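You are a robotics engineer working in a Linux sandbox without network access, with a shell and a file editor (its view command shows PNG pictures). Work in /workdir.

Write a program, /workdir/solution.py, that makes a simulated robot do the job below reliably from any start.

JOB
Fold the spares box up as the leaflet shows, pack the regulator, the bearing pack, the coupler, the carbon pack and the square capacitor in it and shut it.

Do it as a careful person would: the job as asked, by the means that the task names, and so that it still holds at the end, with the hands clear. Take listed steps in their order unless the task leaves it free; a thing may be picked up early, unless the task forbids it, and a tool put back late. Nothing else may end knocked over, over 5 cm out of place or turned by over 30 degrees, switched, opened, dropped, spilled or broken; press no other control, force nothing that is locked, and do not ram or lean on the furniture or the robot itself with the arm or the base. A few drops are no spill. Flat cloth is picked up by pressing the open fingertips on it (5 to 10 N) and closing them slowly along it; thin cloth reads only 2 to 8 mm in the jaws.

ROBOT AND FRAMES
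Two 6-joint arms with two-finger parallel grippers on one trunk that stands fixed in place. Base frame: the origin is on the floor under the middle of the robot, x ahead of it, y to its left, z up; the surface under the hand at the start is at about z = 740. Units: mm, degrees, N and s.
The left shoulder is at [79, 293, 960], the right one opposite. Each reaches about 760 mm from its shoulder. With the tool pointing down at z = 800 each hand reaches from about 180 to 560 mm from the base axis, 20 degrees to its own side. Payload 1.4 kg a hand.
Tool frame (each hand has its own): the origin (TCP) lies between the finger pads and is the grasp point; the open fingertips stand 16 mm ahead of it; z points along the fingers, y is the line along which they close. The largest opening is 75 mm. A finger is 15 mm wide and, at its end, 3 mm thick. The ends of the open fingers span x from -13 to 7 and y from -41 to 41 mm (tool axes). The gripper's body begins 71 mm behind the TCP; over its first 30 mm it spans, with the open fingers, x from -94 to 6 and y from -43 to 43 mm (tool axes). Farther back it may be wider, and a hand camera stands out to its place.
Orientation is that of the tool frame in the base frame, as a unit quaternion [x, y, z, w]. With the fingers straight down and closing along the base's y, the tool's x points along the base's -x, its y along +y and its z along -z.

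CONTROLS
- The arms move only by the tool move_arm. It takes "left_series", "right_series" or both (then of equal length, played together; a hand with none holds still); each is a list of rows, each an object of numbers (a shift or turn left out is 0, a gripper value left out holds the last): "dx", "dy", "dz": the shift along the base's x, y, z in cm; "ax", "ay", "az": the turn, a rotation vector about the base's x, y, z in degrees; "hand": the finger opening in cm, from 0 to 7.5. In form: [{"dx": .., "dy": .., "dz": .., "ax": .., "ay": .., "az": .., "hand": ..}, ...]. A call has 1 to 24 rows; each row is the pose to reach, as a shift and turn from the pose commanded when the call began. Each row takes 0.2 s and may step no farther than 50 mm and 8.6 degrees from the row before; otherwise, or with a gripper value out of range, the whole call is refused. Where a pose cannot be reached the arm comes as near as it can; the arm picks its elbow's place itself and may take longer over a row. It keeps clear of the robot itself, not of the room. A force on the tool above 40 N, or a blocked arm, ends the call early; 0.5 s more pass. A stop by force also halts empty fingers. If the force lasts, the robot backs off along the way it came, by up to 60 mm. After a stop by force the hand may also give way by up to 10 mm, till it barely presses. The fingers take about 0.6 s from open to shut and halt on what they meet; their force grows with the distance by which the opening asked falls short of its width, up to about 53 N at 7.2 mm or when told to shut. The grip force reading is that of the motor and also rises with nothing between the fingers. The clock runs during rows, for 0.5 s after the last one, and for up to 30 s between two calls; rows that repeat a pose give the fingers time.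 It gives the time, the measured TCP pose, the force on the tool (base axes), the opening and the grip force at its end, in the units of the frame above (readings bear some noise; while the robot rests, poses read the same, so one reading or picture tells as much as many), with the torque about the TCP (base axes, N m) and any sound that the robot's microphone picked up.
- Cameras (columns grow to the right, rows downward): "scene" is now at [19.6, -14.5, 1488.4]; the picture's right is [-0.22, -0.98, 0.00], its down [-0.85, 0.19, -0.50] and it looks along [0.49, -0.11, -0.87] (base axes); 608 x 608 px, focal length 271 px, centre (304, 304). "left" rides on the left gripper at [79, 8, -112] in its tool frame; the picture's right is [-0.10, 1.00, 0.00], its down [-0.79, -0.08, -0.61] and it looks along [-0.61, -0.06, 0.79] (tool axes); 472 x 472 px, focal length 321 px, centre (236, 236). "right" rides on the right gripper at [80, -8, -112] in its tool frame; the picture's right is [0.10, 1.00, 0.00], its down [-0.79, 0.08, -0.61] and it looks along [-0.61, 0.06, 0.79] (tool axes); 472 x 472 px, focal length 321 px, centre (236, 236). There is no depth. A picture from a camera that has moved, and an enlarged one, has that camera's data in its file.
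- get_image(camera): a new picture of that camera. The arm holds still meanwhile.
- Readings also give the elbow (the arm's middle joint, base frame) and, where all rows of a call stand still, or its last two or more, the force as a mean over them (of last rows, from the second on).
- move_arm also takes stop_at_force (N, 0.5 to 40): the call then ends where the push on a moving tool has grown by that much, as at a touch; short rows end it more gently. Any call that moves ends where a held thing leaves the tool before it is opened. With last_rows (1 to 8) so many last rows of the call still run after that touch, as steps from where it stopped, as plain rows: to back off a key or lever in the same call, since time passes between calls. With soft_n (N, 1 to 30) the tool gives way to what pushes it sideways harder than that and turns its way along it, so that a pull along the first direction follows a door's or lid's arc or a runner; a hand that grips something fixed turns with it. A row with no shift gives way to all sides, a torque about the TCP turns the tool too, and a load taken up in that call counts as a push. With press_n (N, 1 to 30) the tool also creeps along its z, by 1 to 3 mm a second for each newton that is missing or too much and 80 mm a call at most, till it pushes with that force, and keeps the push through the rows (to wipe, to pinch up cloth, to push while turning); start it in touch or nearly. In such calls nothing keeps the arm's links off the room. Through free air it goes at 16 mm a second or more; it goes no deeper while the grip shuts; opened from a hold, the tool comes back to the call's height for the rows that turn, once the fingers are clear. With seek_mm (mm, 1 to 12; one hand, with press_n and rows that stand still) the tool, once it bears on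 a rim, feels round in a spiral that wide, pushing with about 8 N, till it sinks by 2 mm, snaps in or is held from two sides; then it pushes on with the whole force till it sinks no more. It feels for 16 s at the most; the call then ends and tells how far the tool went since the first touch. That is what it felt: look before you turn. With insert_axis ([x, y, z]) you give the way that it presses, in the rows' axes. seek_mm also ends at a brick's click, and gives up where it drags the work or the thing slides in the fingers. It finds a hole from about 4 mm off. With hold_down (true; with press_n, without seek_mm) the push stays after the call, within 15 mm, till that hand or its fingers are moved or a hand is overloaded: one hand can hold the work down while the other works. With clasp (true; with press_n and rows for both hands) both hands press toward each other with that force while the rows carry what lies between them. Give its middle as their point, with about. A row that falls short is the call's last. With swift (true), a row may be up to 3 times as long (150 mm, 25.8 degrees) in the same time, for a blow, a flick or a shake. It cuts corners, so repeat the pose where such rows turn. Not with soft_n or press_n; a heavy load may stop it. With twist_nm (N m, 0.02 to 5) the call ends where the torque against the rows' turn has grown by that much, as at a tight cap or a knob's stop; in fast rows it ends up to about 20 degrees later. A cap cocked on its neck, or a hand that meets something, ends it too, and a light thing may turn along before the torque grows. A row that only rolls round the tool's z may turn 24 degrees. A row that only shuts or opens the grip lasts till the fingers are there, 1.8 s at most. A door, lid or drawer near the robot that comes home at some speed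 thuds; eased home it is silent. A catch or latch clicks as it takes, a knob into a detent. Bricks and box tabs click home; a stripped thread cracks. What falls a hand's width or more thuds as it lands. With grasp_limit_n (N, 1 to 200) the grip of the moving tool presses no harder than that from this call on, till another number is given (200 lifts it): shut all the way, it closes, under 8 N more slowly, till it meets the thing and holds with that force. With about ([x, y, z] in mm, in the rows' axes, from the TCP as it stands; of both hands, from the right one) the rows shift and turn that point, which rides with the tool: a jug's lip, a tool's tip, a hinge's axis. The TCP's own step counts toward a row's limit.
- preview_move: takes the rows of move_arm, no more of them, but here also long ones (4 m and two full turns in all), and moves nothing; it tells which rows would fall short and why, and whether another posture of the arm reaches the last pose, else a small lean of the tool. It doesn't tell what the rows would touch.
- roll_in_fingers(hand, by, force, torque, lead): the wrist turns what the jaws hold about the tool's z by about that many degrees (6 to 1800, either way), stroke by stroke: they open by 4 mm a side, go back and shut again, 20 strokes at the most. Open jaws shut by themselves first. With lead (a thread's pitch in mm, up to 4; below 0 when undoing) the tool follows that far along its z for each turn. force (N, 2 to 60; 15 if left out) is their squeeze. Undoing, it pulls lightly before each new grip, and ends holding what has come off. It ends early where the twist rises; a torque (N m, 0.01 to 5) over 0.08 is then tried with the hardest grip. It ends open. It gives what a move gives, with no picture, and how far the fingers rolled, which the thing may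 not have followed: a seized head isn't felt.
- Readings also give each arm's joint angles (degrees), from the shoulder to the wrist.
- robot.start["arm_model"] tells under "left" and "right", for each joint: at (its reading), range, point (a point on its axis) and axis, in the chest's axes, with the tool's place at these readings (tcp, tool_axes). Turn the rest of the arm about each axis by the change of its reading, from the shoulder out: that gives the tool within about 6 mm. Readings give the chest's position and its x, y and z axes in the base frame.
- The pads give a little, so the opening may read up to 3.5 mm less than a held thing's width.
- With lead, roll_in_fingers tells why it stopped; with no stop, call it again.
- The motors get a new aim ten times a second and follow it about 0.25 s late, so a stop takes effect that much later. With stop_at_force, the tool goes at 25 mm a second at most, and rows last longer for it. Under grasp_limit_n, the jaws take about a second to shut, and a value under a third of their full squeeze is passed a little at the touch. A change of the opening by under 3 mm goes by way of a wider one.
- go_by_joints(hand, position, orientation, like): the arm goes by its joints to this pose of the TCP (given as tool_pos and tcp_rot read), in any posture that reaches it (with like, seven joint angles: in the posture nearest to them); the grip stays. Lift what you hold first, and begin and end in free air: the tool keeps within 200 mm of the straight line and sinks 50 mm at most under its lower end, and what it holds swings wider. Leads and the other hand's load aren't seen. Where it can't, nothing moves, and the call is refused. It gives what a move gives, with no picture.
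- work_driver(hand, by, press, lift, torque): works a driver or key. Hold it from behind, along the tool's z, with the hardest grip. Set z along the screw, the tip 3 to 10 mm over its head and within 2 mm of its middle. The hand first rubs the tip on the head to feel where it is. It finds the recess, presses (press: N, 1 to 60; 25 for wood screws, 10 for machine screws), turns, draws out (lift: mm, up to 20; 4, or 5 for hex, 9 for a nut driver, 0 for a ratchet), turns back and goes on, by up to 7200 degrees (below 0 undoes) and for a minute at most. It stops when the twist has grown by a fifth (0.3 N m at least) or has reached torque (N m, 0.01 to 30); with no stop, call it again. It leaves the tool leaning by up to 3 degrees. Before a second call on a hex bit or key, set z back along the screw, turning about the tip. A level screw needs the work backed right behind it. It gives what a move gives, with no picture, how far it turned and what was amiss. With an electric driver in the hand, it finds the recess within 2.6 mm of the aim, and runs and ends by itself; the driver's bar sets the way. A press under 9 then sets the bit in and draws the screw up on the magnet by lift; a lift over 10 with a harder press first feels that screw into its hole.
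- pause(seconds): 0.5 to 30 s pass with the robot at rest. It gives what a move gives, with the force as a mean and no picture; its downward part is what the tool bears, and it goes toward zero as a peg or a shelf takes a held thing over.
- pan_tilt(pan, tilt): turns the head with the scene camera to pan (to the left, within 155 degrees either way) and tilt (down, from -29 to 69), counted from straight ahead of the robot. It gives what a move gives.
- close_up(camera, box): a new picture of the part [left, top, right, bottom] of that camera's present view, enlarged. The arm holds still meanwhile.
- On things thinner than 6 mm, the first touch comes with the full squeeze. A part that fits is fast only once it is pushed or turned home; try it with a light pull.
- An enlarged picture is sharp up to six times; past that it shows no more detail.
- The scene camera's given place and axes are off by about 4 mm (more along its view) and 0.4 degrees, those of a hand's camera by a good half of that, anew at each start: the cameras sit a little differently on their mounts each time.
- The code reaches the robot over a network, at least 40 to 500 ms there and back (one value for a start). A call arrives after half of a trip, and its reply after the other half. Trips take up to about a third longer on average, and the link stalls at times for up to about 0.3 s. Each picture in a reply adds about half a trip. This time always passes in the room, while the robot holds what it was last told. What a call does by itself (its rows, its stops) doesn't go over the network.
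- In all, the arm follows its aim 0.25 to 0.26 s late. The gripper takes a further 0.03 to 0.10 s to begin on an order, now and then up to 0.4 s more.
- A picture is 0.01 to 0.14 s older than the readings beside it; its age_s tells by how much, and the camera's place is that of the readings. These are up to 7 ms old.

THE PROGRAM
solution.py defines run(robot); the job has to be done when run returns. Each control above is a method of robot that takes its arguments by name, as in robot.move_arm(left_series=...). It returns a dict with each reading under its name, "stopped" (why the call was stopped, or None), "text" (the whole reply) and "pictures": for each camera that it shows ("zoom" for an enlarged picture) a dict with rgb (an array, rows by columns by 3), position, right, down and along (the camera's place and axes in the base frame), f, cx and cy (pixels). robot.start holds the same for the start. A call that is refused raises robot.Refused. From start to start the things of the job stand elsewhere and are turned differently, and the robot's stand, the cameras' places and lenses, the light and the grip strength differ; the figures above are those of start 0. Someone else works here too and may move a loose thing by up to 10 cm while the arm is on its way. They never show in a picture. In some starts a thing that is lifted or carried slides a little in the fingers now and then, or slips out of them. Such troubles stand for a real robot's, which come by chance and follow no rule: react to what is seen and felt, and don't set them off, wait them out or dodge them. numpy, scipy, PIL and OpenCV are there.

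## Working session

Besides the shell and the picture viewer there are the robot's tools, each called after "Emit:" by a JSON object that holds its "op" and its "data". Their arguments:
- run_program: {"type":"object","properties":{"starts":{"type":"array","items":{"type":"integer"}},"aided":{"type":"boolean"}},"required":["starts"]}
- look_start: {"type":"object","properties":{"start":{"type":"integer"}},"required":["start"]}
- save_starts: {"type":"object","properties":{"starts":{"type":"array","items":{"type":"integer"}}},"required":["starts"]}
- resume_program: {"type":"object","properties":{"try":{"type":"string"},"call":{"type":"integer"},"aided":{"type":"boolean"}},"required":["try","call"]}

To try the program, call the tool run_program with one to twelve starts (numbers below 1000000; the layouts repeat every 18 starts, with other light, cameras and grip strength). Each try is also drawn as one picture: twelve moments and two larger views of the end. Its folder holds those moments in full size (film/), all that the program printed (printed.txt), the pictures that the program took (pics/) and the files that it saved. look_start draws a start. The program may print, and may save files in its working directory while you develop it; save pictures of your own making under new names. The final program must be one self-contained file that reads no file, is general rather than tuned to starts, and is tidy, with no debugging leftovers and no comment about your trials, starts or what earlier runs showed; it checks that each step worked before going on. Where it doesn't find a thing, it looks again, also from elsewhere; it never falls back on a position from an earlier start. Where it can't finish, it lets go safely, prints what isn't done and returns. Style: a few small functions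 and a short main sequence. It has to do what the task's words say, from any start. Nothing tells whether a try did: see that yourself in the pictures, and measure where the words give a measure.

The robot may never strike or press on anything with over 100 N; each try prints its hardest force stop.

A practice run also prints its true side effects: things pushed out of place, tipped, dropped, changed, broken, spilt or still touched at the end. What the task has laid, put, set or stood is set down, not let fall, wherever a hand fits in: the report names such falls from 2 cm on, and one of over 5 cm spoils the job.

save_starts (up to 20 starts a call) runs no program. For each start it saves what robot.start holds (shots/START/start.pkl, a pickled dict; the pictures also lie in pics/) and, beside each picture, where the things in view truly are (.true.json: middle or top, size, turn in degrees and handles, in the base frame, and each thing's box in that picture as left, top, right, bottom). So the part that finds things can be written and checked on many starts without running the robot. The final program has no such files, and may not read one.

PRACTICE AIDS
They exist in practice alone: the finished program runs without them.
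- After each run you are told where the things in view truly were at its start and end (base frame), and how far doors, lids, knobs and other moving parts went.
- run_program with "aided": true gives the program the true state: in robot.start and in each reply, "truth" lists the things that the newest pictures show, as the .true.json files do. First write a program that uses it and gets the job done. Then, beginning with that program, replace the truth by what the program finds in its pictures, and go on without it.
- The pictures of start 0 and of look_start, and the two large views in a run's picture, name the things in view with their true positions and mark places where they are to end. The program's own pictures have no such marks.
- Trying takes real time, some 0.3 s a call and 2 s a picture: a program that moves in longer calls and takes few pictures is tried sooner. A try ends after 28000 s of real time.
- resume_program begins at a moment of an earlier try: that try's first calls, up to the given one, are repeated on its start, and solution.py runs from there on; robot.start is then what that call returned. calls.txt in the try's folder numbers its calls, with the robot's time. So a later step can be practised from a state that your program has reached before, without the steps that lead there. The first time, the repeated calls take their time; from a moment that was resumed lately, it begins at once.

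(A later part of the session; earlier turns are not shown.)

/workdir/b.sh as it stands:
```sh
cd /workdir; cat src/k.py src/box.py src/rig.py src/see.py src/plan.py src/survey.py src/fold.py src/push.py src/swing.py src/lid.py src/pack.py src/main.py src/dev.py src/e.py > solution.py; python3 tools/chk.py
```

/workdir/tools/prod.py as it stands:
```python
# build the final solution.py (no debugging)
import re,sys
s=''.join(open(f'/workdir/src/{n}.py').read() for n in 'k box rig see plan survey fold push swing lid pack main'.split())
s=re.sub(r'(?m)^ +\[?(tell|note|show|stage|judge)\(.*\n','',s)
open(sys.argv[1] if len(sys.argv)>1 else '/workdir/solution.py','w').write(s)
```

Emit:
{"op": "run_program", "data": {"starts": [36,37,38,39,41,48,40,47,50,51,53,45], "aided": true}}

```text
start 36: the program ran to its end; ended at 2148 s after 914 calls; force stops 2, the hardest at 40 N; side effects: none; picture: runs/093_start36/film.png
truly, at the start (base frame, mm): spares box middle [326.0, -203.0, 741.0], turned 116.0 degrees; regulator middle [687.0, -154.0, 756.0], turned 138.0 degrees; spares box inside top [325.0, -204.0, 743.0], turned 116.0 degrees; bearing pack middle [620.0, 15.0, 749.0], turned 155.0 degrees; coupler middle [550.0, 172.0, 750.0], turned -149.0 degrees; carbon pack middle [649.0, 89.0, 750.0], turned 154.0 degrees; square capacitor middle [391.0, 28.0, 757.0], turned -9.0 degrees; spares box front wall middle [421.0, -156.0, 741.0], turned to -0.0 degrees (shut 90.0, open 0.0); spares box wall top middle [445.0, -143.0, 741.0], turned to -0.0 degrees (shut 90.0, open 0.0); spares box right side middle [275.0, -99.0, 741.0], turned to 0.0 degrees (shut 90.0, open 0.0); spares box left side middle [378.0, -306.0, 741.0], turned to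 0.0 degrees (shut 90.0, open 0.0); spares box back wall middle [231.0, -250.0, 741.0], turned to -0.0 degrees (shut 90.0, open 0.0); spares box inner wall middle [469.0, -131.0, 741.0], turned to 0.0 degrees (shut 90.0, open 0.0); spares box right front ear middle [371.0, -52.0, 741.0], turned to -0.0 degrees (shut 90.0, open 0.0); spares box left front ear middle [474.0, -258.0, 741.0], turned to -0.0 degrees (shut 90.0, open 0.0); spares box right back ear middle [180.0, -146.0, 741.0], turned to 0.0 degrees (shut 90.0, open 0.0)
truly, at the end (base frame, mm): spares box middle [362.0, -125.0, 741.0], turned 6.0 degrees; spares box inside top [362.0, -123.0, 743.0], turned 6.0 degrees; yellow pole coil middle [137.0, -580.0, 755.0], turned -140.0 degrees; red pole coil middle [199.0, -643.0, 755.0], turned -144.0 degrees; blue pole coil middle [81.0, -635.0, 755.0], turned -129.0 degrees; spares box left front ear middle [308.0, -209.0, 766.0], turned to 89.6 degrees (shut 90.0, open 0.0); spares box wall top middle [370.0, -203.0, 790.0], turned to 86.8 degrees (shut 90.0, open 0.0); red pole coil middle [144.0, -698.0, 755.0], turned -127.0 degrees; yellow pole coil middle [261.0, -705.0, 755.0], turned -135.0 degrees; leaflet middle [554.0, -460.0, 873.0], turned -118.0 degrees
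truly, parts that move: spares box front wall turns from 90 (shut) to 0 (open) degrees: -0 at the start, -0.1 to 91.3 on the way, 89.4 at the end; spares box wall top turns from 90 (shut) to 0 (open) degrees: -0 at the start, -0.1 to 115.5 on the way, 86.8 at the end; spares box right side turns from 90 (shut) to 0 (open) degrees: 0 at the start, 0 to 139.7 on the way, 89.7 at the end; spares box left side turns from 90 (shut) to 0 (open) degrees: 0 at the start, 0 to 136.9 on the way, 89.8 at the end; spares box back wall turns from 90 (shut) to 0 (open) degrees: -0 at the start, -1.6 to 90.5 on the way, 87.6 at the end; spares box inner wall turns from 90 (shut) to 0 (open) degrees: 0 at the start, -0.1 to 109.1 on the way, 92.4 at the end; spares box right front ear turns from 90 (shut) to 0 (open) degrees: -0 at the start, -10.8 to 157.9 on the way, 89.6 at the end; spares box left front ear turns from 90 (shut) to 0 (open) degrees: -0 at the start, -4.9 to 153.9 on the way, 89.6 at the end
DONE cpu 276

start 37: the program ran to its end; ended at 2150 s after 956 calls; force stops 1, the hardest at 40 N; side effects: none; picture: runs/093_start37/film.png
truly, at the start (base frame, mm): spares box middle [404.0, 148.0, 741.0], turned -156.0 degrees; regulator middle [249.0, 387.0, 756.0], turned 84.0 degrees; spares box inside top [404.0, 147.0, 743.0], turned -156.0 degrees; bearing pack middle [390.0, 407.0, 749.0], turned 67.0 degrees; coupler middle [367.0, 589.0, 750.0], turned -158.0 degrees; carbon pack middle [457.0, 584.0, 750.0], turned -24.0 degrees; square capacitor middle [427.0, 492.0, 757.0], turned -147.0 degrees; spares box right side middle [298.0, 101.0, 741.0], turned to 0.0 degrees (shut 90.0, open 0.0); spares box right back ear middle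 [342.0, 5.0, 741.0], turned to 0.0 degrees (shut 90.0, open 0.0); spares box inner wall middle [338.0, 294.0, 741.0], turned to 0.0 degrees (shut 90.0, open 0.0); spares box right front ear middle [254.0, 199.0, 741.0], turned to -0.0 degrees (shut 90.0, open 0.0); spares box right lid wing middle [393.0, -86.0, 741.0], turned to 0.0 degrees (shut 90.0, open 0.0); spares box back wall middle [447.0, 52.0, 741.0], turned to -0.0 degrees (shut 90.0, open 0.0); spares box wall top middle [349.0, 270.0, 741.0], turned to -0.0 degrees (shut 90.0, open 0.0); spares box front wall middle [360.0, 245.0, 741.0], turned to -0.0 degrees (shut 90.0, open 0.0); spares box left front ear middle [465.0, 293.0, 741.0], turned to -0.0 degrees (shut 90.0, open 0.0)
truly, at the end (base frame, mm): spares box middle [338.0, 91.0, 741.0], turned -165.0 degrees; spares box inside top [338.0, 90.0, 743.0], turned -165.0 degrees; yellow pole coil middle [507.0, -264.0, 755.0], turned -95.0 degrees; blue pole coil middle [507.0, -342.0, 755.0], turned -84.0 degrees; spares box wall top middle [318.0, 167.0, 790.0], turned to 84.7 degrees (shut 90.0, open 0.0)
truly, parts that move: spares box right side turns from 90 (shut) to 0 (open) degrees: 0 at the start, 0 to 142 on the way, 90.1 at the end; spares box right back ear turns from 90 (shut) to 0 (open) degrees: 0 at the start, -16.5 to 162 on the way, 89.4 at the end; spares box inner wall turns from 90 (shut) to 0 (open) degrees: 0 at the start, 0 to 104.4 on the way, 94.4 at the end; spares box right front ear turns from 90 (shut) to 0 (open) degrees: -0 at the start, -16.6 to 160.4 on the way, 89.6 at the end; spares box right lid wing turns from 90 (shut) to 0 (open) degrees: 0 at the start, 0 to 156.7 on the way, 92.1 at the end; spares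 box back wall turns from 90 (shut) to 0 (open) degrees: -0 at the start, -1.5 to 90.5 on the way, 87.6 at the end; spares box wall top turns from 90 (shut) to 0 (open) degrees: -0 at the start, -0 to 107.3 on the way, 84.7 at the end; spares box front wall turns from 90 (shut) to 0 (open) degrees: -0 at the start, -0.1 to 91.2 on the way, 89.4 at the end
DONE cpu 281

start 38: the program ran to its end; ended at 2320 s after 1009 calls; force stops 0; side effects: none; picture: runs/093_start38/film.png
truly, at the start (base frame, mm): spares box middle [343.0, -84.0, 741.0], turned 141.0 degrees; regulator middle [463.0, 138.0, 756.0], turned 114.0 degrees; spares box inside top [342.0, -85.0, 743.0], turned 141.0 degrees; bearing pack middle [611.0, -112.0, 749.0], turned -46.0 degrees; coupler middle [500.0, -18.0, 753.0], turned 96.0 degrees; carbon pack middle [565.0, 58.0, 750.0], turned 173.0 degrees; square capacitor middle [655.0, -41.0, 757.0], turned -104.0 degrees; spares box right front ear middle [321.0, 72.0, 741.0], turned to -0.0 degrees (shut 90.0, open 0.0); spares box wall top middle [427.0, 20.0, 741.0], turned to 0.0 degrees (shut 90.0, open 0.0); spares box right side middle [253.0, -12.0, 741.0], turned to -0.0 degrees (shut 90.0, open 0.0); spares box inner wall middle [444.0, 41.0, 741.0], turned to 0.0 degrees (shut 90.0, open 0.0); spares box front wall middle [410.0, -2.0, 741.0], turned to -0.0 degrees (shut 90.0, open 0.0); spares box back wall middle [277.0, -166.0, 741.0], turned to -0.0 degrees (shut 90.0, open 0.0); spares box left back ear middle [368.0, -238.0, 741.0], turned to 0.0 degrees (shut 90.0, open 0.0); spares box lid middle [214.0, -245.0, 741.0], turned to 0.0 degrees (shut 90.0, open 0.0); spares box right back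 ear middle [188.0, -94.0, 741.0], turned to 0.0 degrees (shut 90.0, open 0.0)
truly, at the end (base frame, mm): spares box middle [363.0, -161.0, 741.0], turned 5.0 degrees; spares box inside top [363.0, -159.0, 743.0], turned 5.0 degrees; yellow pole coil middle [66.0, -580.0, 755.0], turned -140.0 degrees; red pole coil middle [128.0, -643.0, 755.0], turned -144.0 degrees; spares box wall top middle [370.0, -239.0, 790.0], turned to 82.7 degrees (shut 90.0, open 0.0); leaflet middle [527.0, -449.0, 873.0], turned -121.0 degrees; spares box front wall middle [370.0, -242.0, 766.0], turned to 89.4 degrees (shut 90.0, open 0.0); spares box inner wall middle [370.0, -235.0, 767.0], turned to 96.4 degrees (shut 90.0, open 0.0); yellow pole coil middle [190.0, -705.0, 755.0], turned -135.0 degrees; spares box lid flap middle [369.0, -231.0, 763.0], turned to 84.8 degrees (shut 90.0, open 0.0)
truly, parts that move: spares box right front ear turns from 90 (shut) to 0 (open) degrees: -0 at the start, -12.9 to 153.9 on the way, 89.6 at the end; spares box wall top turns from 90 (shut) to 0 (open) degrees: 0 at the start, -0.1 to 100.1 on the way, 82.7 at the end; spares box right side turns from 90 (shut) to 0 (open) degrees: -0 at the start, -0 to 142.3 on the way, 89.7 at the end; spares box inner wall turns from 90 (shut) to 0 (open) degrees: 0 at the start, 0 to 107.7 on the way, 96.4 at the end; spares box front wall turns from 90 (shut) to 0 (open) degrees: -0 at the start, -0.1 to 90.9 on the way, 89.4 at the end; spares box back wall turns from 90 (shut) to 0 (open) degrees: -0 at the start, -1.6 to 90.5 on the way, 87.6 at the end; spares box left back ear turns from 90 (shut) to 0 (open) degrees: 0 at the start, -2.3 to 149.8 on the way, 89.5 at the end; spares box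 lid turns from 90 (shut) to 0 (open) degrees: 0 at the start, -2 to 94.9 on the way, 94.9 at the end
DONE cpu 294

start 39: the program ran to its end; ended at 2276 s after 936 calls; force stops 0; side effects: none; picture: runs/093_start39/film.png
truly, at the start (base frame, mm): spares box middle [325.0, -72.0, 741.0], turned 146.0 degrees; regulator middle [578.0, -85.0, 756.0], turned 69.0 degrees; spares box inside top [324.0, -74.0, 743.0], turned 146.0 degrees; bearing pack middle [466.0, 173.0, 749.0], turned 76.0 degrees; coupler middle [389.0, 74.0, 753.0], turned 165.0 degrees; carbon pack middle [714.0, -15.0, 750.0], turned -122.0 degrees; square capacitor middle [571.0, 58.0, 757.0], turned -144.0 degrees; spares box left back ear middle [360.0, -224.0, 741.0], turned to 0.0 degrees (shut 90.0, open 0.0); spares box left side middle [420.0, -138.0, 741.0], turned to -0.0 degrees (shut 90.0, open 0.0); spares box back wall middle [265.0, -159.0, 741.0], turned to -0.0 degrees (shut 90.0, open 0.0); spares box left lid wing middle [293.0, -305.0, 741.0], turned to 0.0 degrees (shut 90.0, open 0.0); spares box lid middle [208.0, -242.0, 741.0], turned to 0.0 degrees (shut 90.0, open 0.0); leaflet middle [439.0, -407.0, 873.0], turned -135.0 degrees; spares box right front ear middle [290.0, 82.0, 741.0], turned to -0.0 degrees (shut 90.0, open 0.0); spares box left front ear middle [481.0, -49.0, 741.0], turned to -0.0 degrees (shut 90.0, open 0.0); spares box front wall middle [384.0, 15.0, 741.0], turned to -0.0 degrees (shut 90.0, open 0.0)
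truly, at the end (base frame, mm): spares box inside top [523.0, -41.0, 743.0], turned 34.0 degrees; leaflet middle [439.0, -408.0, 873.0], turned -135.0 degrees; yellow pole coil middle [101.0, -545.0, 755.0], turned -140.0 degrees; red pole coil middle [164.0, -607.0, 755.0], turned -144.0 degrees; yellow pole coil middle [226.0, -669.0, 755.0], turned -135.0 degrees; blue pole coil middle [46.0, -600.0, 755.0], turned -129.0 degrees; red pole coil middle [108.0, -662.0, 755.0], turned -127.0 degrees
truly, parts that move: spares box left back ear turns from 90 (shut) to 0 (open) degrees: 0 at the start, -11.2 to 151.9 on the way, 89.4 at the end; spares box left side turns from 90 (shut) to 0 (open) degrees: -0 at the start, -0 to 140 on the way, 89.9 at the end; spares box back wall turns from 90 (shut) to 0 (open) degrees: -0 at the start, -1.7 to 90.5 on the way, 87.6 at the end; spares box left lid wing turns from 90 (shut) to 0 (open) degrees: 0 at the start, 0 to 161.4 on the way, 96.1 at the end; spares box lid turns from 90 (shut) to 0 (open) degrees: 0 at the start, -5.8 to 94.9 on the way, 94.9 at the end; spares box right front ear turns from 90 (shut) to 0 (open) degrees: -0 at the start, -19.8 to 160.7 on the way, 89.6 at the end; spares box left front ear turns from 90 (shut) to 0 (open) degrees: -0 at the start, -11.2 to 153.4 on the way, 89.6 at the end; spares box front wall turns from 90 (shut) to 0 (open) degrees: -0 at the start, -0.1 to 91.1 on the way, 89.4 at the end
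DONE cpu 286

start 41: the program ran to its end; ended at 2220 s after 876 calls; force stops 0; side effects: none; picture: runs/093_start41/film.png
truly, at the start (base frame, mm): spares box middle [293.0, -178.0, 741.0], turned 105.0 degrees; regulator middle [404.0, 62.0, 756.0], turned 53.0 degrees; spares box inside top [291.0, -178.0, 743.0], turned 105.0 degrees; bearing pack middle [528.0, -106.0, 749.0], turned 90.0 degrees; coupler middle [483.0, 199.0, 750.0], turned -28.0 degrees; carbon pack middle [524.0, 20.0, 750.0], turned -108.0 degrees; square capacitor middle [629.0, 114.0, 757.0], turned 180.0 degrees; spares box right side middle [264.0, -66.0, 741.0], turned to 0.0 degrees (shut 90.0, open 0.0); spares box front wall middle [395.0, -151.0, 741.0], turned to -0.0 degrees (shut 90.0, open 0.0); spares box right front ear middle [368.0, -39.0, 741.0], turned to -0.0 degrees (shut 90.0, open 0.0); spares box wall top middle [422.0, -144.0, 741.0], turned to -0.0 degrees (shut 90.0, open 0.0); spares box back wall middle [191.0, -205.0, 741.0], turned to -0.0 degrees (shut 90.0, open 0.0); spares box inner wall middle [448.0, -137.0, 741.0], turned to 0.0 degrees (shut 90.0, open 0.0); spares box left side middle [322.0, -290.0, 741.0], turned to 0.0 degrees (shut 90.0, open 0.0); spares box left front ear middle [426.0, -263.0, 741.0], turned to -0.0 degrees (shut 90.0, open 0.0); spares box left back ear middle [220.0, -316.0, 741.0], turned to 0.0 degrees (shut 90.0, open 0.0)
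truly, at the end (base frame, mm): spares box middle [442.0, 5.0, 741.0], turned 166.0 degrees; spares box inside top [441.0, 4.0, 743.0], turned 166.0 degrees; yellow pole coil middle [101.0, -545.0, 755.0], turned -140.0 degrees; red pole coil middle [164.0, -607.0, 755.0], turned -144.0 degrees; yellow pole coil middle [226.0, -669.0, 755.0], turned -135.0 degrees; blue pole coil middle [46.0, -600.0, 755.0], turned -129.0 degrees; spares box wall top middle [460.0, 82.0, 790.0], turned to 82.8 degrees (shut 90.0, open 0.0); red pole coil middle [108.0, -662.0, 755.0], turned -127.0 degrees; spares box right side middle [353.0, 27.0, 766.0], turned to 90.4 degrees (shut 90.0, open 0.0); spares box front wall middle [461.0, 85.0, 766.0], turned to 89.4 degrees (shut 90.0, open 0.0); spares box inner wall middle [459.0, 78.0, 767.0], turned to 96.3 degrees (shut 90.0, open 0.0); spares box right lid wing middle [358.0, 21.0, 768.0], turned to 95.8 degrees (shut 90.0, open 0.0)
truly, parts that move: spares box right side turns from 90 (shut) to 0 (open) degrees: 0 at the start, 0 to 138.3 on the way, 90.4 at the end; spares box front wall turns from 90 (shut) to 0 (open) degrees: -0 at the start, -0.1 to 93.1 on the way, 89.4 at the end; spares box right front ear turns from 90 (shut) to 0 (open) degrees: -0 at the start, -7.8 to 155.8 on the way, 89.6 at the end; spares box wall top turns from 90 (shut) to 0 (open) degrees: -0 at the start, -0 to 107.6 on the way, 82.8 at the end; spares box back wall turns from 90 (shut) to 0 (open) degrees: -0 at the start, -1.8 to 90.5 on the way, 87.6 at the end; spares box inner wall turns from 90 (shut) to 0 (open) degrees: 0 at the start, 0 to 109.4 on the way, 96.3 at the end; spares box left side turns from 90 (shut) to 0 (open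) degrees: 0 at the start, 0 to 138.2 on the way, 89.7 at the end; spares box left front ear turns from 90 (shut) to 0 (open) degrees: -0 at the start, -7.5 to 149.6 on the way, 89.6 at the end
DONE cpu 286

start 48: the program ran to its end; ended at 2010 s after 893 calls; force stops 0; side effects: none; picture: runs/093_start48/film.png
truly, at the start (base frame, mm): spares box middle [421.0, -156.0, 741.0], turned 153.0 degrees; regulator middle [669.0, -109.0, 756.0], turned -48.0 degrees; spares box inside top [420.0, -157.0, 743.0], turned 153.0 degrees; bearing pack middle [592.0, 174.0, 749.0], turned 11.0 degrees; coupler middle [712.0, -66.0, 750.0], turned 134.0 degrees; carbon pack middle [556.0, 54.0, 750.0], turned 9.0 degrees; square capacitor middle [629.0, 18.0, 757.0], turned -178.0 degrees; spares box right front ear middle [367.0, -7.0, 741.0], turned to -0.0 degrees (shut 90.0, open 0.0); spares box right side middle [318.0, -103.0, 741.0], turned to 0.0 degrees (shut 90.0, open 0.0); spares box right back ear middle [270.0, -197.0, 741.0], turned to 0.0 degrees (shut 90.0, open 0.0); spares box back wall middle [373.0, -250.0, 741.0], turned to -0.0 degrees (shut 90.0, open 0.0); spares box inner wall middle [494.0, -13.0, 741.0], turned to 0.0 degrees (shut 90.0, open 0.0); spares box right lid wing middle [232.0, -294.0, 741.0], turned to 0.0 degrees (shut 90.0, open 0.0); spares box wall top middle [482.0, -37.0, 741.0], turned to -0.0 degrees (shut 90.0, open 0.0); spares box front wall middle [469.0, -62.0, 741.0], turned to -0.0 degrees (shut 90.0, open 0.0); spares box lid middle [327.0, -339.0, 741.0], turned to 0.0 degrees (shut 90.0, open 0.0)
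truly, at the end (base frame, mm): spares box middle [441.0, -103.0, 741.0], turned 164.0 degrees; spares box inside top [440.0, -104.0, 743.0], turned 164.0 degrees; yellow pole coil middle [208.0, -580.0, 755.0], turned -140.0 degrees; blue pole coil middle [152.0, -635.0, 755.0], turned -129.0 degrees; red pole coil middle [270.0, -643.0, 755.0], turned -144.0 degrees; red pole coil middle [214.0, -698.0, 755.0], turned -127.0 degrees
truly, parts that move: spares box right front ear turns from 90 (shut) to 0 (open) degrees: -0 at the start, -21.1 to 154 on the way, 89.6 at the end; spares box right side turns from 90 (shut) to 0 (open) degrees: 0 at the start, 0 to 143.6 on the way, 89.8 at the end; spares box right back ear turns from 90 (shut) to 0 (open) degrees: 0 at the start, -21 to 154.8 on the way, 89.4 at the end; spares box back wall turns from 90 (shut) to 0 (open) degrees: -0 at the start, -1.7 to 90.5 on the way, 87.5 at the end; spares box inner wall turns from 90 (shut) to 0 (open) degrees: 0 at the start, 0 to 109.3 on the way, 94.3 at the end; spares box right lid wing turns from 90 (shut) to 0 (open) degrees: 0 at the start, 0 to 154.2 on the way, 91.5 at the end; spares box wall top turns from 90 (shut) to 0 (open) degrees: -0 at the start, -0.1 to 107.8 on the way, 84.8 at the end; spares box front wall turns from 90 (shut) to 0 (open) degrees: -0 at the start, -0.1 to 90.6 on the way, 89.4 at the end
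DONE cpu 271

start 40: the program ran to its end; ended at 2353 s after 912 calls; force stops 0; side effects: none; picture: runs/093_start40/film.png
truly, at the start (base frame, mm): spares box middle [413.0, -227.0, 742.0], turned 134.0 degrees; regulator middle [464.0, 94.0, 756.0], turned -163.0 degrees; spares box inside top [411.0, -228.0, 743.0], turned 134.0 degrees; bearing pack middle [489.0, -71.0, 752.0], turned 68.0 degrees; coupler middle [539.0, 154.0, 750.0], turned 140.0 degrees; carbon pack middle [628.0, -97.0, 750.0], turned 116.0 degrees; square capacitor middle [524.0, 46.0, 757.0], turned -17.0 degrees; spares box right side middle [333.0, -144.0, 741.0], turned to 0.0 degrees (shut 90.0, open 0.0); spares box right back ear middle [257.0, -217.0, 741.0], turned to 0.0 degrees (shut 90.0, open 0.0); spares box back wall middle [336.0, -300.0, 741.0], turned to 0.0 degrees (shut 90.0, open 0.0); spares box right front ear middle [410.0, -69.0, 742.0], turned to 0.0 degrees (shut 90.0, open 0.0); spares box front wall middle [489.0, -154.0, 741.0], turned to -0.0 degrees (shut 90.0, open 0.0); spares box right lid wing middle [189.0, -296.0, 741.0], turned to 0.0 degrees (shut 90.0, open 0.0); spares box lid middle [264.0, -370.0, 741.0], turned to 0.0 degrees (shut 90.0, open 0.0); spares box wall top middle [509.0, -135.0, 741.0], turned to 0.0 degrees (shut 90.0, open 0.0); spares box left side middle [493.0, -311.0, 742.0], turned to -0.0 degrees (shut 90.0, open 0.0)
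truly, at the end (base frame, mm): spares box middle [353.0, -64.0, 741.0], turned -176.0 degrees; spares box inside top [353.0, -65.0, 743.0], turned -176.0 degrees; yellow pole coil middle [66.0, -580.0, 755.0], turned -140.0 degrees; red pole coil middle [128.0, -643.0, 755.0], turned -144.0 degrees; yellow pole coil middle [190.0, -705.0, 755.0], turned -135.0 degrees; spares box wall top middle [348.0, 15.0, 790.0], turned to 83.6 degrees (shut 90.0, open 0.0)
truly, parts that move: spares box right side turns from 90 (shut) to 0 (open) degrees: 0 at the start, 0 to 142.2 on the way, 89.5 at the end; spares box right back ear turns from 90 (shut) to 0 (open) degrees: 0 at the start, -17.2 to 165.1 on the way, 89.5 at the end; spares box back wall turns from 90 (shut) to 0 (open) degrees: 0 at the start, -1.5 to 90.5 on the way, 89.3 at the end; spares box right front ear turns from 90 (shut) to 0 (open) degrees: 0 at the start, -17.2 to 158.4 on the way, 89.6 at the end; spares box front wall turns from 90 (shut) to 0 (open) degrees: -0 at the start, -0.1 to 92.1 on the way, 89.4 at the end; spares box right lid wing turns from 90 (shut) to 0 (open) degrees: 0 at the start, 0 to 157.1 on the way, 92.6 at the end; spares box lid turns from 90 (shut) to 0 (open) degrees: 0 at the start, -2.7 to 93.1 on the way, 93.1 at the end; spares box wall top turns from 90 (shut) to 0 (open) degrees: 0 at the start, -0.1 to 110.2 on the way, 83.6 at the end
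DONE cpu 248

start 47: the program ran to its end; ended at 1428 s after 579 calls; force stops 1, the hardest at 40 N; side effects: spares box on the floor; picture: runs/093_start47/film.png
truly, at the start (base frame, mm): spares box middle [426.0, -128.0, 741.0], turned 157.0 degrees; regulator middle [594.0, -36.0, 758.0], turned -60.0 degrees; spares box inside top [426.0, -130.0, 743.0], turned 157.0 degrees; bearing pack middle [527.0, 163.0, 749.0], turned 126.0 degrees; coupler middle [687.0, 18.0, 750.0], turned -49.0 degrees; carbon pack middle [639.0, -129.0, 750.0], turned 124.0 degrees; square capacitor middle [619.0, 102.0, 757.0], turned -25.0 degrees; spares box right side middle [320.0, -83.0, 741.0], turned to -0.0 degrees (shut 90.0, open 0.0); spares box right back ear middle [279.0, -180.0, 741.0], turned to 0.0 degrees (shut 90.0, open 0.0); spares box back wall middle [385.0, -226.0, 741.0], turned to -0.0 degrees (shut 90.0, open 0.0); spares box right front ear middle [362.0, 16.0, 741.0], turned to -0.0 degrees (shut 90.0, open 0.0); spares box right lid wing middle [248.0, -280.0, 741.0], turned to 0.0 degrees (shut 90.0, open 0.0); spares box front wall middle [468.0, -31.0, 741.0], turned to -0.0 degrees (shut 90.0, open 0.0); spares box lid middle [346.0, -318.0, 741.0], turned to 0.0 degrees (shut 90.0, open 0.0); spares box wall top middle [478.0, -6.0, 741.0], turned to 0.0 degrees (shut 90.0, open 0.0); spares box inner wall middle [489.0, 19.0, 741.0], turned to 0.0 degrees (shut 90.0, open 0.0)
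truly, at the end (base frame, mm): spares box middle [417.0, 261.0, 40.0], turned 48.0 degrees; regulator middle [432.0, -498.0, 756.0], turned -140.0 degrees; spares box inside top [416.0, 261.0, 42.0], turned 48.0 degrees; bearing pack middle [527.0, 163.0, 749.0], turned 126.0 degrees; coupler middle [687.0, 18.0, 750.0], turned -49.0 degrees; carbon pack middle [631.0, -179.0, 750.0], turned 68.0 degrees; square capacitor middle [619.0, 102.0, 757.0], turned -25.0 degrees; yellow pole coil middle [137.0, -580.0, 755.0], turned -140.0 degrees; red pole coil middle [199.0, -643.0, 755.0], turned -144.0 degrees; blue pole coil middle [81.0, -635.0, 755.0], turned -129.0 degrees; red pole coil middle [144.0, -698.0, 755.0], turned -127.0 degrees; yellow pole coil middle [261.0, -705.0, 755.0], turned -135.0 degrees
truly, parts that move: spares box right side turns from 90 (shut) to 0 (open) degrees: -0 at the start, -0 to 141.3 on the way, 89.6 at the end; spares box right back ear turns from 90 (shut) to 0 (open) degrees: 0 at the start, -14.2 to 172 on the way, 97.3 at the end; spares box back wall turns from 90 (shut) to 0 (open) degrees: -0 at the start, -1.4 to 0.7 on the way, -1.4 at the end; spares box right front ear turns from 90 (shut) to 0 (open) degrees: -0 at the start, -14.2 to 164.7 on the way, 89.4 at the end; spares box right lid wing turns from 90 (shut) to 0 (open) degrees: 0 at the start, 0 to 0.2 on the way, 0.2 at the end; spares box front wall turns from 90 (shut) to 0 (open) degrees: -0 at the start, -0 to 91 on the way, 86.5 at the end; spares box lid turns from 90 (shut) to 0 (open) degrees: 0 at the start, -0.3 to 0.3 on the way, -0.1 at the end; spares box wall top turns from 90 (shut) to 0 (open) degrees: 0 at the start, -0.1 to 108.9 on the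 way, 88.7 at the end
END fold_front cpu 288

start 50: the program ran to its end; ended at 2330 s after 939 calls; force stops 0; side effects: none; picture: runs/093_start50/film.png
truly, at the start (base frame, mm): spares box middle [300.0, -248.0, 741.0], turned 145.0 degrees; regulator middle [441.0, 86.0, 756.0], turned 101.0 degrees; spares box inside top [299.0, -250.0, 743.0], turned 145.0 degrees; bearing pack middle [506.0, 18.0, 749.0], turned -5.0 degrees; coupler middle [531.0, 113.0, 750.0], turned -92.0 degrees; carbon pack middle [675.0, -10.0, 750.0], turned 106.0 degrees; square capacitor middle [539.0, -152.0, 757.0], turned 40.0 degrees; spares box front wall middle [361.0, -162.0, 741.0], turned to -0.0 degrees (shut 90.0, open 0.0); spares box left side middle [394.0, -315.0, 741.0], turned to 0.0 degrees (shut 90.0, open 0.0); spares box right front ear middle [268.0, -94.0, 741.0], turned to -0.0 degrees (shut 90.0, open 0.0); spares box wall top middle [377.0, -139.0, 741.0], turned to -0.0 degrees (shut 90.0, open 0.0); spares box right side middle [205.0, -181.0, 741.0], turned to 0.0 degrees (shut 90.0, open 0.0); spares box back wall middle [239.0, -334.0, 741.0], turned to -0.0 degrees (shut 90.0, open 0.0); spares box left front ear middle [456.0, -227.0, 741.0], turned to -0.0 degrees (shut 90.0, open 0.0); spares box inner wall middle [392.0, -117.0, 741.0], turned to 0.0 degrees (shut 90.0, open 0.0); spares box left back ear middle [333.0, -401.0, 741.0], turned to 0.0 degrees (shut 90.0, open 0.0)
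truly, at the end (base frame, mm): spares box middle [419.0, -63.0, 741.0], turned 165.0 degrees; spares box inside top [419.0, -64.0, 743.0], turned 165.0 degrees; yellow pole coil middle [101.0, -616.0, 755.0], turned -140.0 degrees; red pole coil middle [164.0, -678.0, 755.0], turned -144.0 degrees
truly, parts that move: spares box front wall turns from 90 (shut) to 0 (open) degrees: -0 at the start, -0.1 to 91.3 on the way, 89.4 at the end; spares box left side turns from 90 (shut) to 0 (open) degrees: 0 at the start, 0 to 139.8 on the way, 90.2 at the end; spares box right front ear turns from 90 (shut) to 0 (open) degrees: -0 at the start, -10.5 to 154.8 on the way, 89.6 at the end; spares box wall top turns from 90 (shut) to 0 (open) degrees: -0 at the start, -0 to 110 on the way, 84.2 at the end; spares box right side turns from 90 (shut) to 0 (open) degrees: 0 at the start, 0 to 139.6 on the way, 89.7 at the end; spares box back wall turns from 90 (shut) to 0 (open) degrees: -0 at the start, -1.7 to 90.5 on the way, 87.6 at the end; spares box left front ear turns from 90 (shut) to 0 (open) degrees: -0 at the start, -10.9 to 152.4 on the way, 89.6 at the end; spares box inner wall turns from 90 (shut) to 0 (open) degrees: 0 at the start, 0 to 110.6 on the way, 94.9 at the end
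DONE cpu 275

start 51: the program ran to its end; ended at 2201 s after 951 calls; force stops 0; side effects: none; picture: runs/093_start51/film.png
truly, at the start (base frame, mm): spares box middle [415.0, -277.0, 741.0], turned 136.0 degrees; regulator middle [663.0, 3.0, 756.0], turned -107.0 degrees; spares box inside top [414.0, -279.0, 743.0], turned 136.0 degrees; bearing pack middle [489.0, -28.0, 749.0], turned -41.0 degrees; coupler middle [594.0, -128.0, 750.0], turned -36.0 degrees; carbon pack middle [523.0, 70.0, 750.0], turned 176.0 degrees; square capacitor middle [723.0, -107.0, 757.0], turned -56.0 degrees; spares box right side middle [331.0, -198.0, 741.0], turned to 0.0 degrees (shut 90.0, open 0.0); spares box right back ear middle [259.0, -274.0, 741.0], turned to 0.0 degrees (shut 90.0, open 0.0); spares box right front ear middle [405.0, -120.0, 741.0], turned to -0.0 degrees (shut 90.0, open 0.0); spares box back wall middle [342.0, -354.0, 741.0], turned to -0.0 degrees (shut 90.0, open 0.0); spares box front wall middle [488.0, -201.0, 741.0], turned to -0.0 degrees (shut 90.0, open 0.0); spares box wall top middle [507.0, -181.0, 741.0], turned to -0.0 degrees (shut 90.0, open 0.0); spares box right lid wing middle [194.0, -357.0, 741.0], turned to 0.0 degrees (shut 90.0, open 0.0); spares box inner wall middle [525.0, -161.0, 741.0], turned to 0.0 degrees (shut 90.0, open 0.0); spares box left side middle [499.0, -357.0, 741.0], turned to 0.0 degrees (shut 90.0, open 0.0)
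truly, at the end (base frame, mm): spares box middle [367.0, -122.0, 741.0], turned 6.0 degrees; spares box inside top [367.0, -121.0, 743.0], turned 6.0 degrees; yellow pole coil middle [137.0, -580.0, 755.0], turned -140.0 degrees; red pole coil middle [199.0, -643.0, 755.0], turned -144.0 degrees; blue pole coil middle [81.0, -635.0, 755.0], turned -129.0 degrees; spares box wall top middle [375.0, -200.0, 790.0], turned to 85.7 degrees (shut 90.0, open 0.0); red pole coil middle [144.0, -698.0, 755.0], turned -127.0 degrees; yellow pole coil middle [261.0, -705.0, 755.0], turned -135.0 degrees
truly, parts that move: spares box right side turns from 90 (shut) to 0 (open) degrees: 0 at the start, 0 to 146.4 on the way, 89.7 at the end; spares box right back ear turns from 90 (shut) to 0 (open) degrees: 0 at the start, -23.9 to 152.4 on the way, 89.4 at the end; spares box right front ear turns from 90 (shut) to 0 (open) degrees: -0 at the start, -23.6 to 155.4 on the way, 89.6 at the end; spares box back wall turns from 90 (shut) to 0 (open) degrees: -0 at the start, -1.8 to 90.5 on the way, 87.5 at the end; spares box front wall turns from 90 (shut) to 0 (open) degrees: -0 at the start, -0.1 to 90.7 on the way, 89.4 at the end; spares box wall top turns from 90 (shut) to 0 (open) degrees: -0 at the start, -0.1 to 110.7 on the way, 85.7 at the end; spares box right lid wing turns from 90 (shut) to 0 (open) degrees: 0 at the start, 0 to 160.8 on the way, 95.6 at the end; spares box inner wall turns from 90 (shut) to 0 (open) degrees: 0 at the start, -0.1 to 110.7 on the way, 93.4 at the end
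DONE cpu 339

start 53: the program ran to its end; ended at 2370 s after 962 calls; force stops 0; side effects: none; picture: runs/093_start53/film.png
truly, at the start (base frame, mm): spares box middle [384.0, -181.0, 741.0], turned 141.0 degrees; regulator middle [672.0, 33.0, 756.0], turned -40.0 degrees; spares box inside top [383.0, -182.0, 743.0], turned 141.0 degrees; bearing pack middle [467.0, 43.0, 749.0], turned 160.0 degrees; coupler middle [583.0, -45.0, 750.0], turned 137.0 degrees; carbon pack middle [682.0, -113.0, 750.0], turned -57.0 degrees; square capacitor middle [349.0, 13.0, 757.0], turned -161.0 degrees; spares box right front ear middle [363.0, -25.0, 741.0], turned to -0.0 degrees (shut 90.0, open 0.0); spares box back wall middle [317.0, -263.0, 741.0], turned to -0.0 degrees (shut 90.0, open 0.0); spares box right back ear middle [228.0, -189.0, 741.0], turned to 0.0 degrees (shut 90.0, open 0.0); spares box right side middle [294.0, -108.0, 741.0], turned to 0.0 degrees (shut 90.0, open 0.0); spares box lid middle [253.0, -340.0, 741.0], turned to 0.0 degrees (shut 90.0, open 0.0); spares box left back ear middle [406.0, -335.0, 741.0], turned to 0.0 degrees (shut 90.0, open 0.0); spares box left side middle [473.0, -254.0, 741.0], turned to 0.0 degrees (shut 90.0, open 0.0); spares box right lid wing middle [170.0, -276.0, 741.0], turned to 0.0 degrees (shut 90.0, open 0.0); spares box inner wall middle [485.0, -57.0, 741.0], turned to 0.0 degrees (shut 90.0, open 0.0)
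truly, at the end (base frame, mm): spares box middle [364.0, -73.0, 741.0], turned -166.0 degrees; regulator middle [411.0, -105.0, 759.0], turned 102.0 degrees; spares box inside top [364.0, -74.0, 743.0], turned -166.0 degrees; bearing pack middle [399.0, -27.0, 752.0], turned 13.0 degrees; coupler middle [358.0, -79.0, 753.0], turned -140.0 degrees; carbon pack middle [311.0, -41.0, 753.0], turned -168.0 degrees; square capacitor middle [327.0, -121.0, 760.0], turned 15.0 degrees; spares box right lid wing middle [302.0, -176.0, 856.0], turned to 95.5 degrees (shut 90.0, open 0.0); spares box lid flap middle [382.0, -146.0, 934.0], turned to 75.5 degrees (shut 90.0, open 0.0); yellow pole coil middle [101.0, -616.0, 755.0], turned -140.0 degrees; spares box lid middle [389.0, -173.0, 855.0], turned to 45.3 degrees (shut 90.0, open 0.0); spares box wall top middle [345.0, 3.0, 790.0], turned to 80.6 degrees (shut 90.0, open 0.0)
truly, parts that move: spares box right front ear turns from 90 (shut) to 0 (open) degrees: -0 at the start, -10.1 to 158.2 on the way, 90.4 at the end; spares box back wall turns from 90 (shut) to 0 (open) degrees: -0 at the start, -1.5 to 90.5 on the way, 54.6 at the end; spares box right back ear turns from 90 (shut) to 0 (open) degrees: 0 at the start, -10.1 to 168.8 on the way, 89.4 at the end; spares box right side turns from 90 (shut) to 0 (open) degrees: 0 at the start, 0 to 139.4 on the way, 91.3 at the end; spares box lid turns from 90 (shut) to 0 (open) degrees: 0 at the start, -4.5 to 78.9 on the way, 45.3 at the end; spares box left back ear turns from 90 (shut) to 0 (open) degrees: 0 at the start, -5.3 to 152.1 on the way, 87.5 at the end; spares box left side turns from 90 (shut) to 0 (open) degrees: 0 at the start, 0 to 138.1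 on the way, 90.2 at the end; spares box right lid wing turns from 90 (shut) to 0 (open) degrees: 0 at the start, 0 to 161.9 on the way, 95.5 at the end
DONE cpu 303

start 45: the program ran to its end; ended at 2385 s after 991 calls; force stops 0; side effects: none; picture: runs/093_start45/film.png
truly, at the start (base frame, mm): spares box middle [270.0, -163.0, 741.0], turned 172.0 degrees; regulator middle [673.0, -111.0, 756.0], turned -20.0 degrees; spares box inside top [269.0, -165.0, 743.0], turned 172.0 degrees; bearing pack middle [558.0, -21.0, 749.0], turned 1.0 degrees; coupler middle [499.0, -57.0, 750.0], turned 131.0 degrees; carbon pack middle [686.0, 62.0, 750.0], turned -29.0 degrees; spares box left side middle [384.0, -180.0, 741.0], turned to 0.0 degrees (shut 90.0, open 0.0); spares box left back ear middle [369.0, -284.0, 741.0], turned to 0.0 degrees (shut 90.0, open 0.0); spares box inner wall middle [293.0, -5.0, 741.0], turned to 0.0 degrees (shut 90.0, open 0.0); spares box left front ear middle [399.0, -74.0, 741.0], turned to -0.0 degrees (shut 90.0, open 0.0); spares box back wall middle [254.0, -268.0, 741.0], turned to -0.0 degrees (shut 90.0, open 0.0); spares box wall top middle [289.0, -31.0, 741.0], turned to -0.0 degrees (shut 90.0, open 0.0); spares box front wall middle [285.0, -59.0, 741.0], turned to -0.0 degrees (shut 90.0, open 0.0); leaflet middle [541.0, -368.0, 873.0], turned -129.0 degrees; spares box left lid wing middle [344.0, -386.0, 741.0], turned to 0.0 degrees (shut 90.0, open 0.0); spares box lid middle [240.0, -367.0, 741.0], turned to 0.0 degrees (shut 90.0, open 0.0)
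truly, at the end (base frame, mm): spares box middle [354.0, -123.0, 741.0], turned 6.0 degrees; spares box inside top [354.0, -121.0, 743.0], turned 6.0 degrees; yellow pole coil middle [101.0, -545.0, 755.0], turned -140.0 degrees; red pole coil middle [164.0, -607.0, 755.0], turned -144.0 degrees; blue pole coil middle [46.0, -600.0, 755.0], turned -129.0 degrees; yellow pole coil middle [226.0, -669.0, 755.0], turned -135.0 degrees; red pole coil middle [108.0, -662.0, 755.0], turned -127.0 degrees; spares box wall top middle [363.0, -201.0, 790.0], turned to 84.1 degrees (shut 90.0, open 0.0)
truly, parts that move: spares box left side turns from 90 (shut) to 0 (open) degrees: 0 at the start, 0 to 145.2 on the way, 91.4 at the end; spares box left back ear turns from 90 (shut) to 0 (open) degrees: 0 at the start, -20.6 to 152.8 on the way, 89.5 at the end; spares box inner wall turns from 90 (shut) to 0 (open) degrees: 0 at the start, 0 to 110.2 on the way, 95 at the end; spares box left front ear turns from 90 (shut) to 0 (open) degrees: -0 at the start, -20.2 to 158.7 on the way, 89.6 at the end; spares box back wall turns from 90 (shut) to 0 (open) degrees: -0 at the start, -1.5 to 90.5 on the way, 87.6 at the end; spares box wall top turns from 90 (shut) to 0 (open) degrees: -0 at the start, -0.1 to 110.7 on the way, 84.1 at the end; spares box front wall turns from 90 (shut) to 0 (open) degrees: -0 at the start, -0.1 to 90.6 on the way, 89.4 at the end; spares box left lid wing turns from 90 (shut) to 0 (open) degrees: 0 at the start, 0 to 164.1 on the way, 97.2 at the end
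DONE cpu 311
```

```bash
cd /workdir; python3 tools/prod.py >/dev/null; cp solution.py /workdir/tools/prod_093.py; sh b.sh; python3 tools/sum.py 093 | sed -E 's/ (fw|iw|lbe|lfe|ls|rbe|rfe|rs|wt):[0-9]+//g; s/ [0-9]+push:[a-z]+ [89][0-9],//g' | cut -c1-900
```

```text
## 093_start36  42clear:sc , 54raise:ls 19,37,38F,63,81, 157raise:rs 22,42,69,83, 245push:lbe 84>, 284push:rfe 88>, 307push:rbe 87>>>, 347bow:fw 25>, 370snap:wt 68, 399raise:fw 46, 429roll:wt 84cc, 481bow:bw 27>, 502grab:lf 44, 525grab:llw 44>>, 567grab:rlw 44>>, 612squee:lf 65>>, 653squee:rlw 44>F,86,98, 733squee:llw 96>>, 774pack:r >,>, 804pack:bp >, 820pack:c >, 837pack:cp >, 854pack:sc >>, 871shut:l 95>~, FINAL bw:88 llw:95 l:95 lf:85 rlw:97 
## 093_start37  46clear:bp , 60raise:rs 9,28,54,80,84, 178raise:ls 18>,31,56,81, 322push:rfe 90>, 345bow:fw 24, 358snap:wt 62~, 385raise:fw 43~, 414roll:wt 83cc, 467bow:bw 27>, 492grab:lf 45, 516grab:rlw 44>, 552grab:llw 44>, 587squee:lf 73>, 616squee:rlw 93>, 648squee:llw 70,96, 694pack:r >,>, 725pack:bp >, 741pack:c >,>,>,>M,>,>, 831pack:cp >,>, 862pack:sc >M,>M,>>, 898shut:l 36F~,95~, FINAL bw:88 llw:95 l:95 lf:85 rlw:92 
## 093_start38  42clear:c , 56clear:bp , 70raise:ls 24,44,80, 133raise:rs 21>,39,42,67,84, 274push:rfe 86>, 296push:lfe 88>, 322push:rbe 86>>, 355bow:fw 26>>, 387snap:wt 58>, 425raise:fw 45, 451roll:wt 82cc, 501bow:bw 28>>, 532grab:lf 44, 556grab:llw 45>, 593grab:rlw 44>>, 638squee:lf 61>>, 679squee:rlw 43,44,88,98, 765squee:llw 45>,79,96>, 848pack:r >, 864pack:bp >,>, 895pack:c >, 912pack:cp >, 929pack:sc >,>>, 962shut:l 95>~, FINAL bw:88 llw:96 l:95 lf:85 rlw:97 
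## 093_start39  41clear:c , 54clear:r , 68raise:ls 14,38,37,59,83, 174raise:rs 19>,42,65,80,86, 330push:lbe 85>, 354push:rbe -5, 354clear:c , 367clear:sc , 381clear:cp >>, 409bow:fw 26, 422snap:wt 61>>, 470raise:fw 44, 500roll:wt 84cc, 549bow:bw 28>, 569grab:lf 44, 594grab:rlw 44>>, 636grab:llw 44>>, 677squee:lf 71>, 705squee:rlw 90>,98, 757squee:llw 96>, 786pack:r >, 802pack:bp >~, 819pack:c >, 834pack:cp >,>, 864pack:sc >>, 882shut:l 95>>~, FINAL bw:88 llw:96 l:95 lf:85 rlw:98 
## 093_start40  42clear:bp , 56clear:cp , 70clear:sc , 84clear:r , 98raise:rs 13,29,54,80,84, 200raise:ls 3,21,27,44,68,78,80, 398push:rbe 93>>, 431bow:fw 27>, 456snap:wt 64, 485raise:fw 43, 515roll:wt 83cc, 565bow:bw 28, 578grab:lf 44, 603grab:rlw 45>, 635grab:llw 45>, 670squee:lf 73>, 700squee:rlw 76,94, 744squee:llw 92>>, 785pack:r >, 802pack:bp >, 818pack:c >, 835pack:cp >, 852pack:sc >>, 869shut:l 93>~, FINAL bw:89 llw:91 l:93 lf:87 rlw:93 
## 093_start41  41clear:bp , 54clear:r , 68clear:cp , 81raise:ls 22,38,65,82, 165raise:rs 17,37,39,67,82, 270push:rfe 87>, 327push:rbe 86>>, 362bow:fw 24>, 383snap:wt 62>, 423raise:fw 46, 455roll:wt 81cc, 517bow:bw 27>, 538grab:lf 43, 563grab:rlw 44>, 595grab:llw 44>>, 638squee:lf 74>, 669squee:rlw 80,96, 710squee:llw 92>, 740pack:r >, 756pack:bp >, 773pack:c >, 788pack:cp >, 805pack:sc >>, 824shut:l 94>>~, FINAL bw:88 llw:92 l:95 lf:85 rlw:96 
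## 093_start45  42clear:c , 55clear:bp , 68raise:ls 24,37,43,43, 139clear:cp >, 161raise:ls 86>, 193raise:rs 22>,38,38,38,38,38,57,82, 367push:rfe 89>, 408push:lfe 90>, 431push:rbe 86>>>, 472bow:fw 25>, 491snap:wt 64>, 532raise:fw 38, 560roll:wt 83cc, 611bow:bw 27>, 634grab:lf 46, 656grab:rlw 44>, 690grab:llw 45>>~, 733squee:lf 67, 753squee:rlw 93>, 785squee:llw 85,98>, 837pack:r >,>, 868pack:bp >, 884pack:c >~, 899pack:cp >~,>~, 929pack:sc >>~, 947shut:l 95>~, FINAL bw:88 llw:97 l:95 lf:85 rlw:92 
## 093_start47  42clear:r , 56clear:cp , 72raise:rs ,18,32,61,80,84, 219raise:ls 8>,21,35,64,80, 371push:rbe 98>, 411bow:fw 28>, 432snap:wt 63>, 472raise:fw 40, 496roll:wt 86F!A!~,86W!A!~,86W!A!~, END fold_front FINAL bw:-1 llw:0 l:-0 lf:-0 rlw:0 
## 093_start48  41clear:cp , 54raise:rs 22,39,65,82,86, 166raise:ls >,24,43,67,85, 318push:lfe 88>, 342push:rbe 86>>~, 373bow:fw 26>, 392snap:wt 63>, 432raise:fw 43, 461roll:wt 84cc, 509bow:bw 28>, 530grab:lf 45, 554grab:llw 45>>, 598grab:rlw 44>, 634squee:lf 73>, 664squee:rlw 92, 684squee:llw 95>>, 721pack:r >,>, 753pack:bp >, 770pack:c >,>, 800pack:cp >, 816pack:sc >,>>, 849shut:l 94>~, FINAL bw:88 llw:95 l:94 lf:86 rlw:92 
## 093_start50  41clear:sc , 54clear:bp , 67clear:r , 81raise:ls 22,42,60,77,83, 187raise:rs 16>,35,57,78,83, 350push:rbe 90>>, 383bow:fw 26>, 406snap:wt 64>, 445raise:fw 42, 479roll:wt 83cc, 526bow:bw 28>, 547grab:lf 45, 572grab:rlw 44>, 604grab:llw 45>>, 647squee:lf 73>, 677squee:rlw 87,95, 718squee:llw 94>, 747pack:r >, 762pack:bp >, 778pack:c >M,>, 808pack:cp >J,>,>,>, 869pack:sc >M,>>, 897shut:l 95>~, FINAL bw:88 llw:93 l:95 lf:85 rlw:94 
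## 093_start51  42clear:c , 58clear:bp , 73clear:cp , 86raise:rs 20,40,52,80,87, 189raise:ls 21>,34,52,82, 281push:lbe 86>, 324push:rfe 86>, 347push:rbe 85>>~, 382bow:fw 26>, 403snap:wt 64, 437raise:fw 39, 467roll:wt 85cc, 526bow:bw 27>, 549grab:lf 44, 575grab:rlw 44>, 613grab:llw 44>>, 657squee:lf 63>, 689squee:rlw 66>,96, 741squee:llw 93>>, 780pack:r >,>M,>, 826pack:bp >, 842pack:c >, 859pack:cp >, 876pack:sc >,>>, 908shut:l 95>~, FINAL bw:88 llw:93 l:95 lf:85 rlw:96 
## 093_start53  41clear:sc , 55clear:bp , 69clear:c , 83raise:rs 12,30,58,79,83, 185raise:ls 26,52,82, 264push:rfe 88>, 291push:lfe 84>, 316push:rbe 96>>, 351bow:fw 28>>, 380snap:wt 57>~, 418raise:fw 41~, 444roll:wt 81~cc, 498bow:bw 28, 513grab:lf 44, 539grab:rlw 44>, 575grab:llw 45>>, 614squee:lf 75>, 644squee:rlw 82,97, 690squee:llw 90>,97>, 757pack:r >,>, 790pack:bp >, 807pack:c >, 824pack:cp >,>, 857pack:sc >>, 875shut:l 44~,45>~, FINAL bw:55 llw:95 l:45 lf:76 rlw:96 
```

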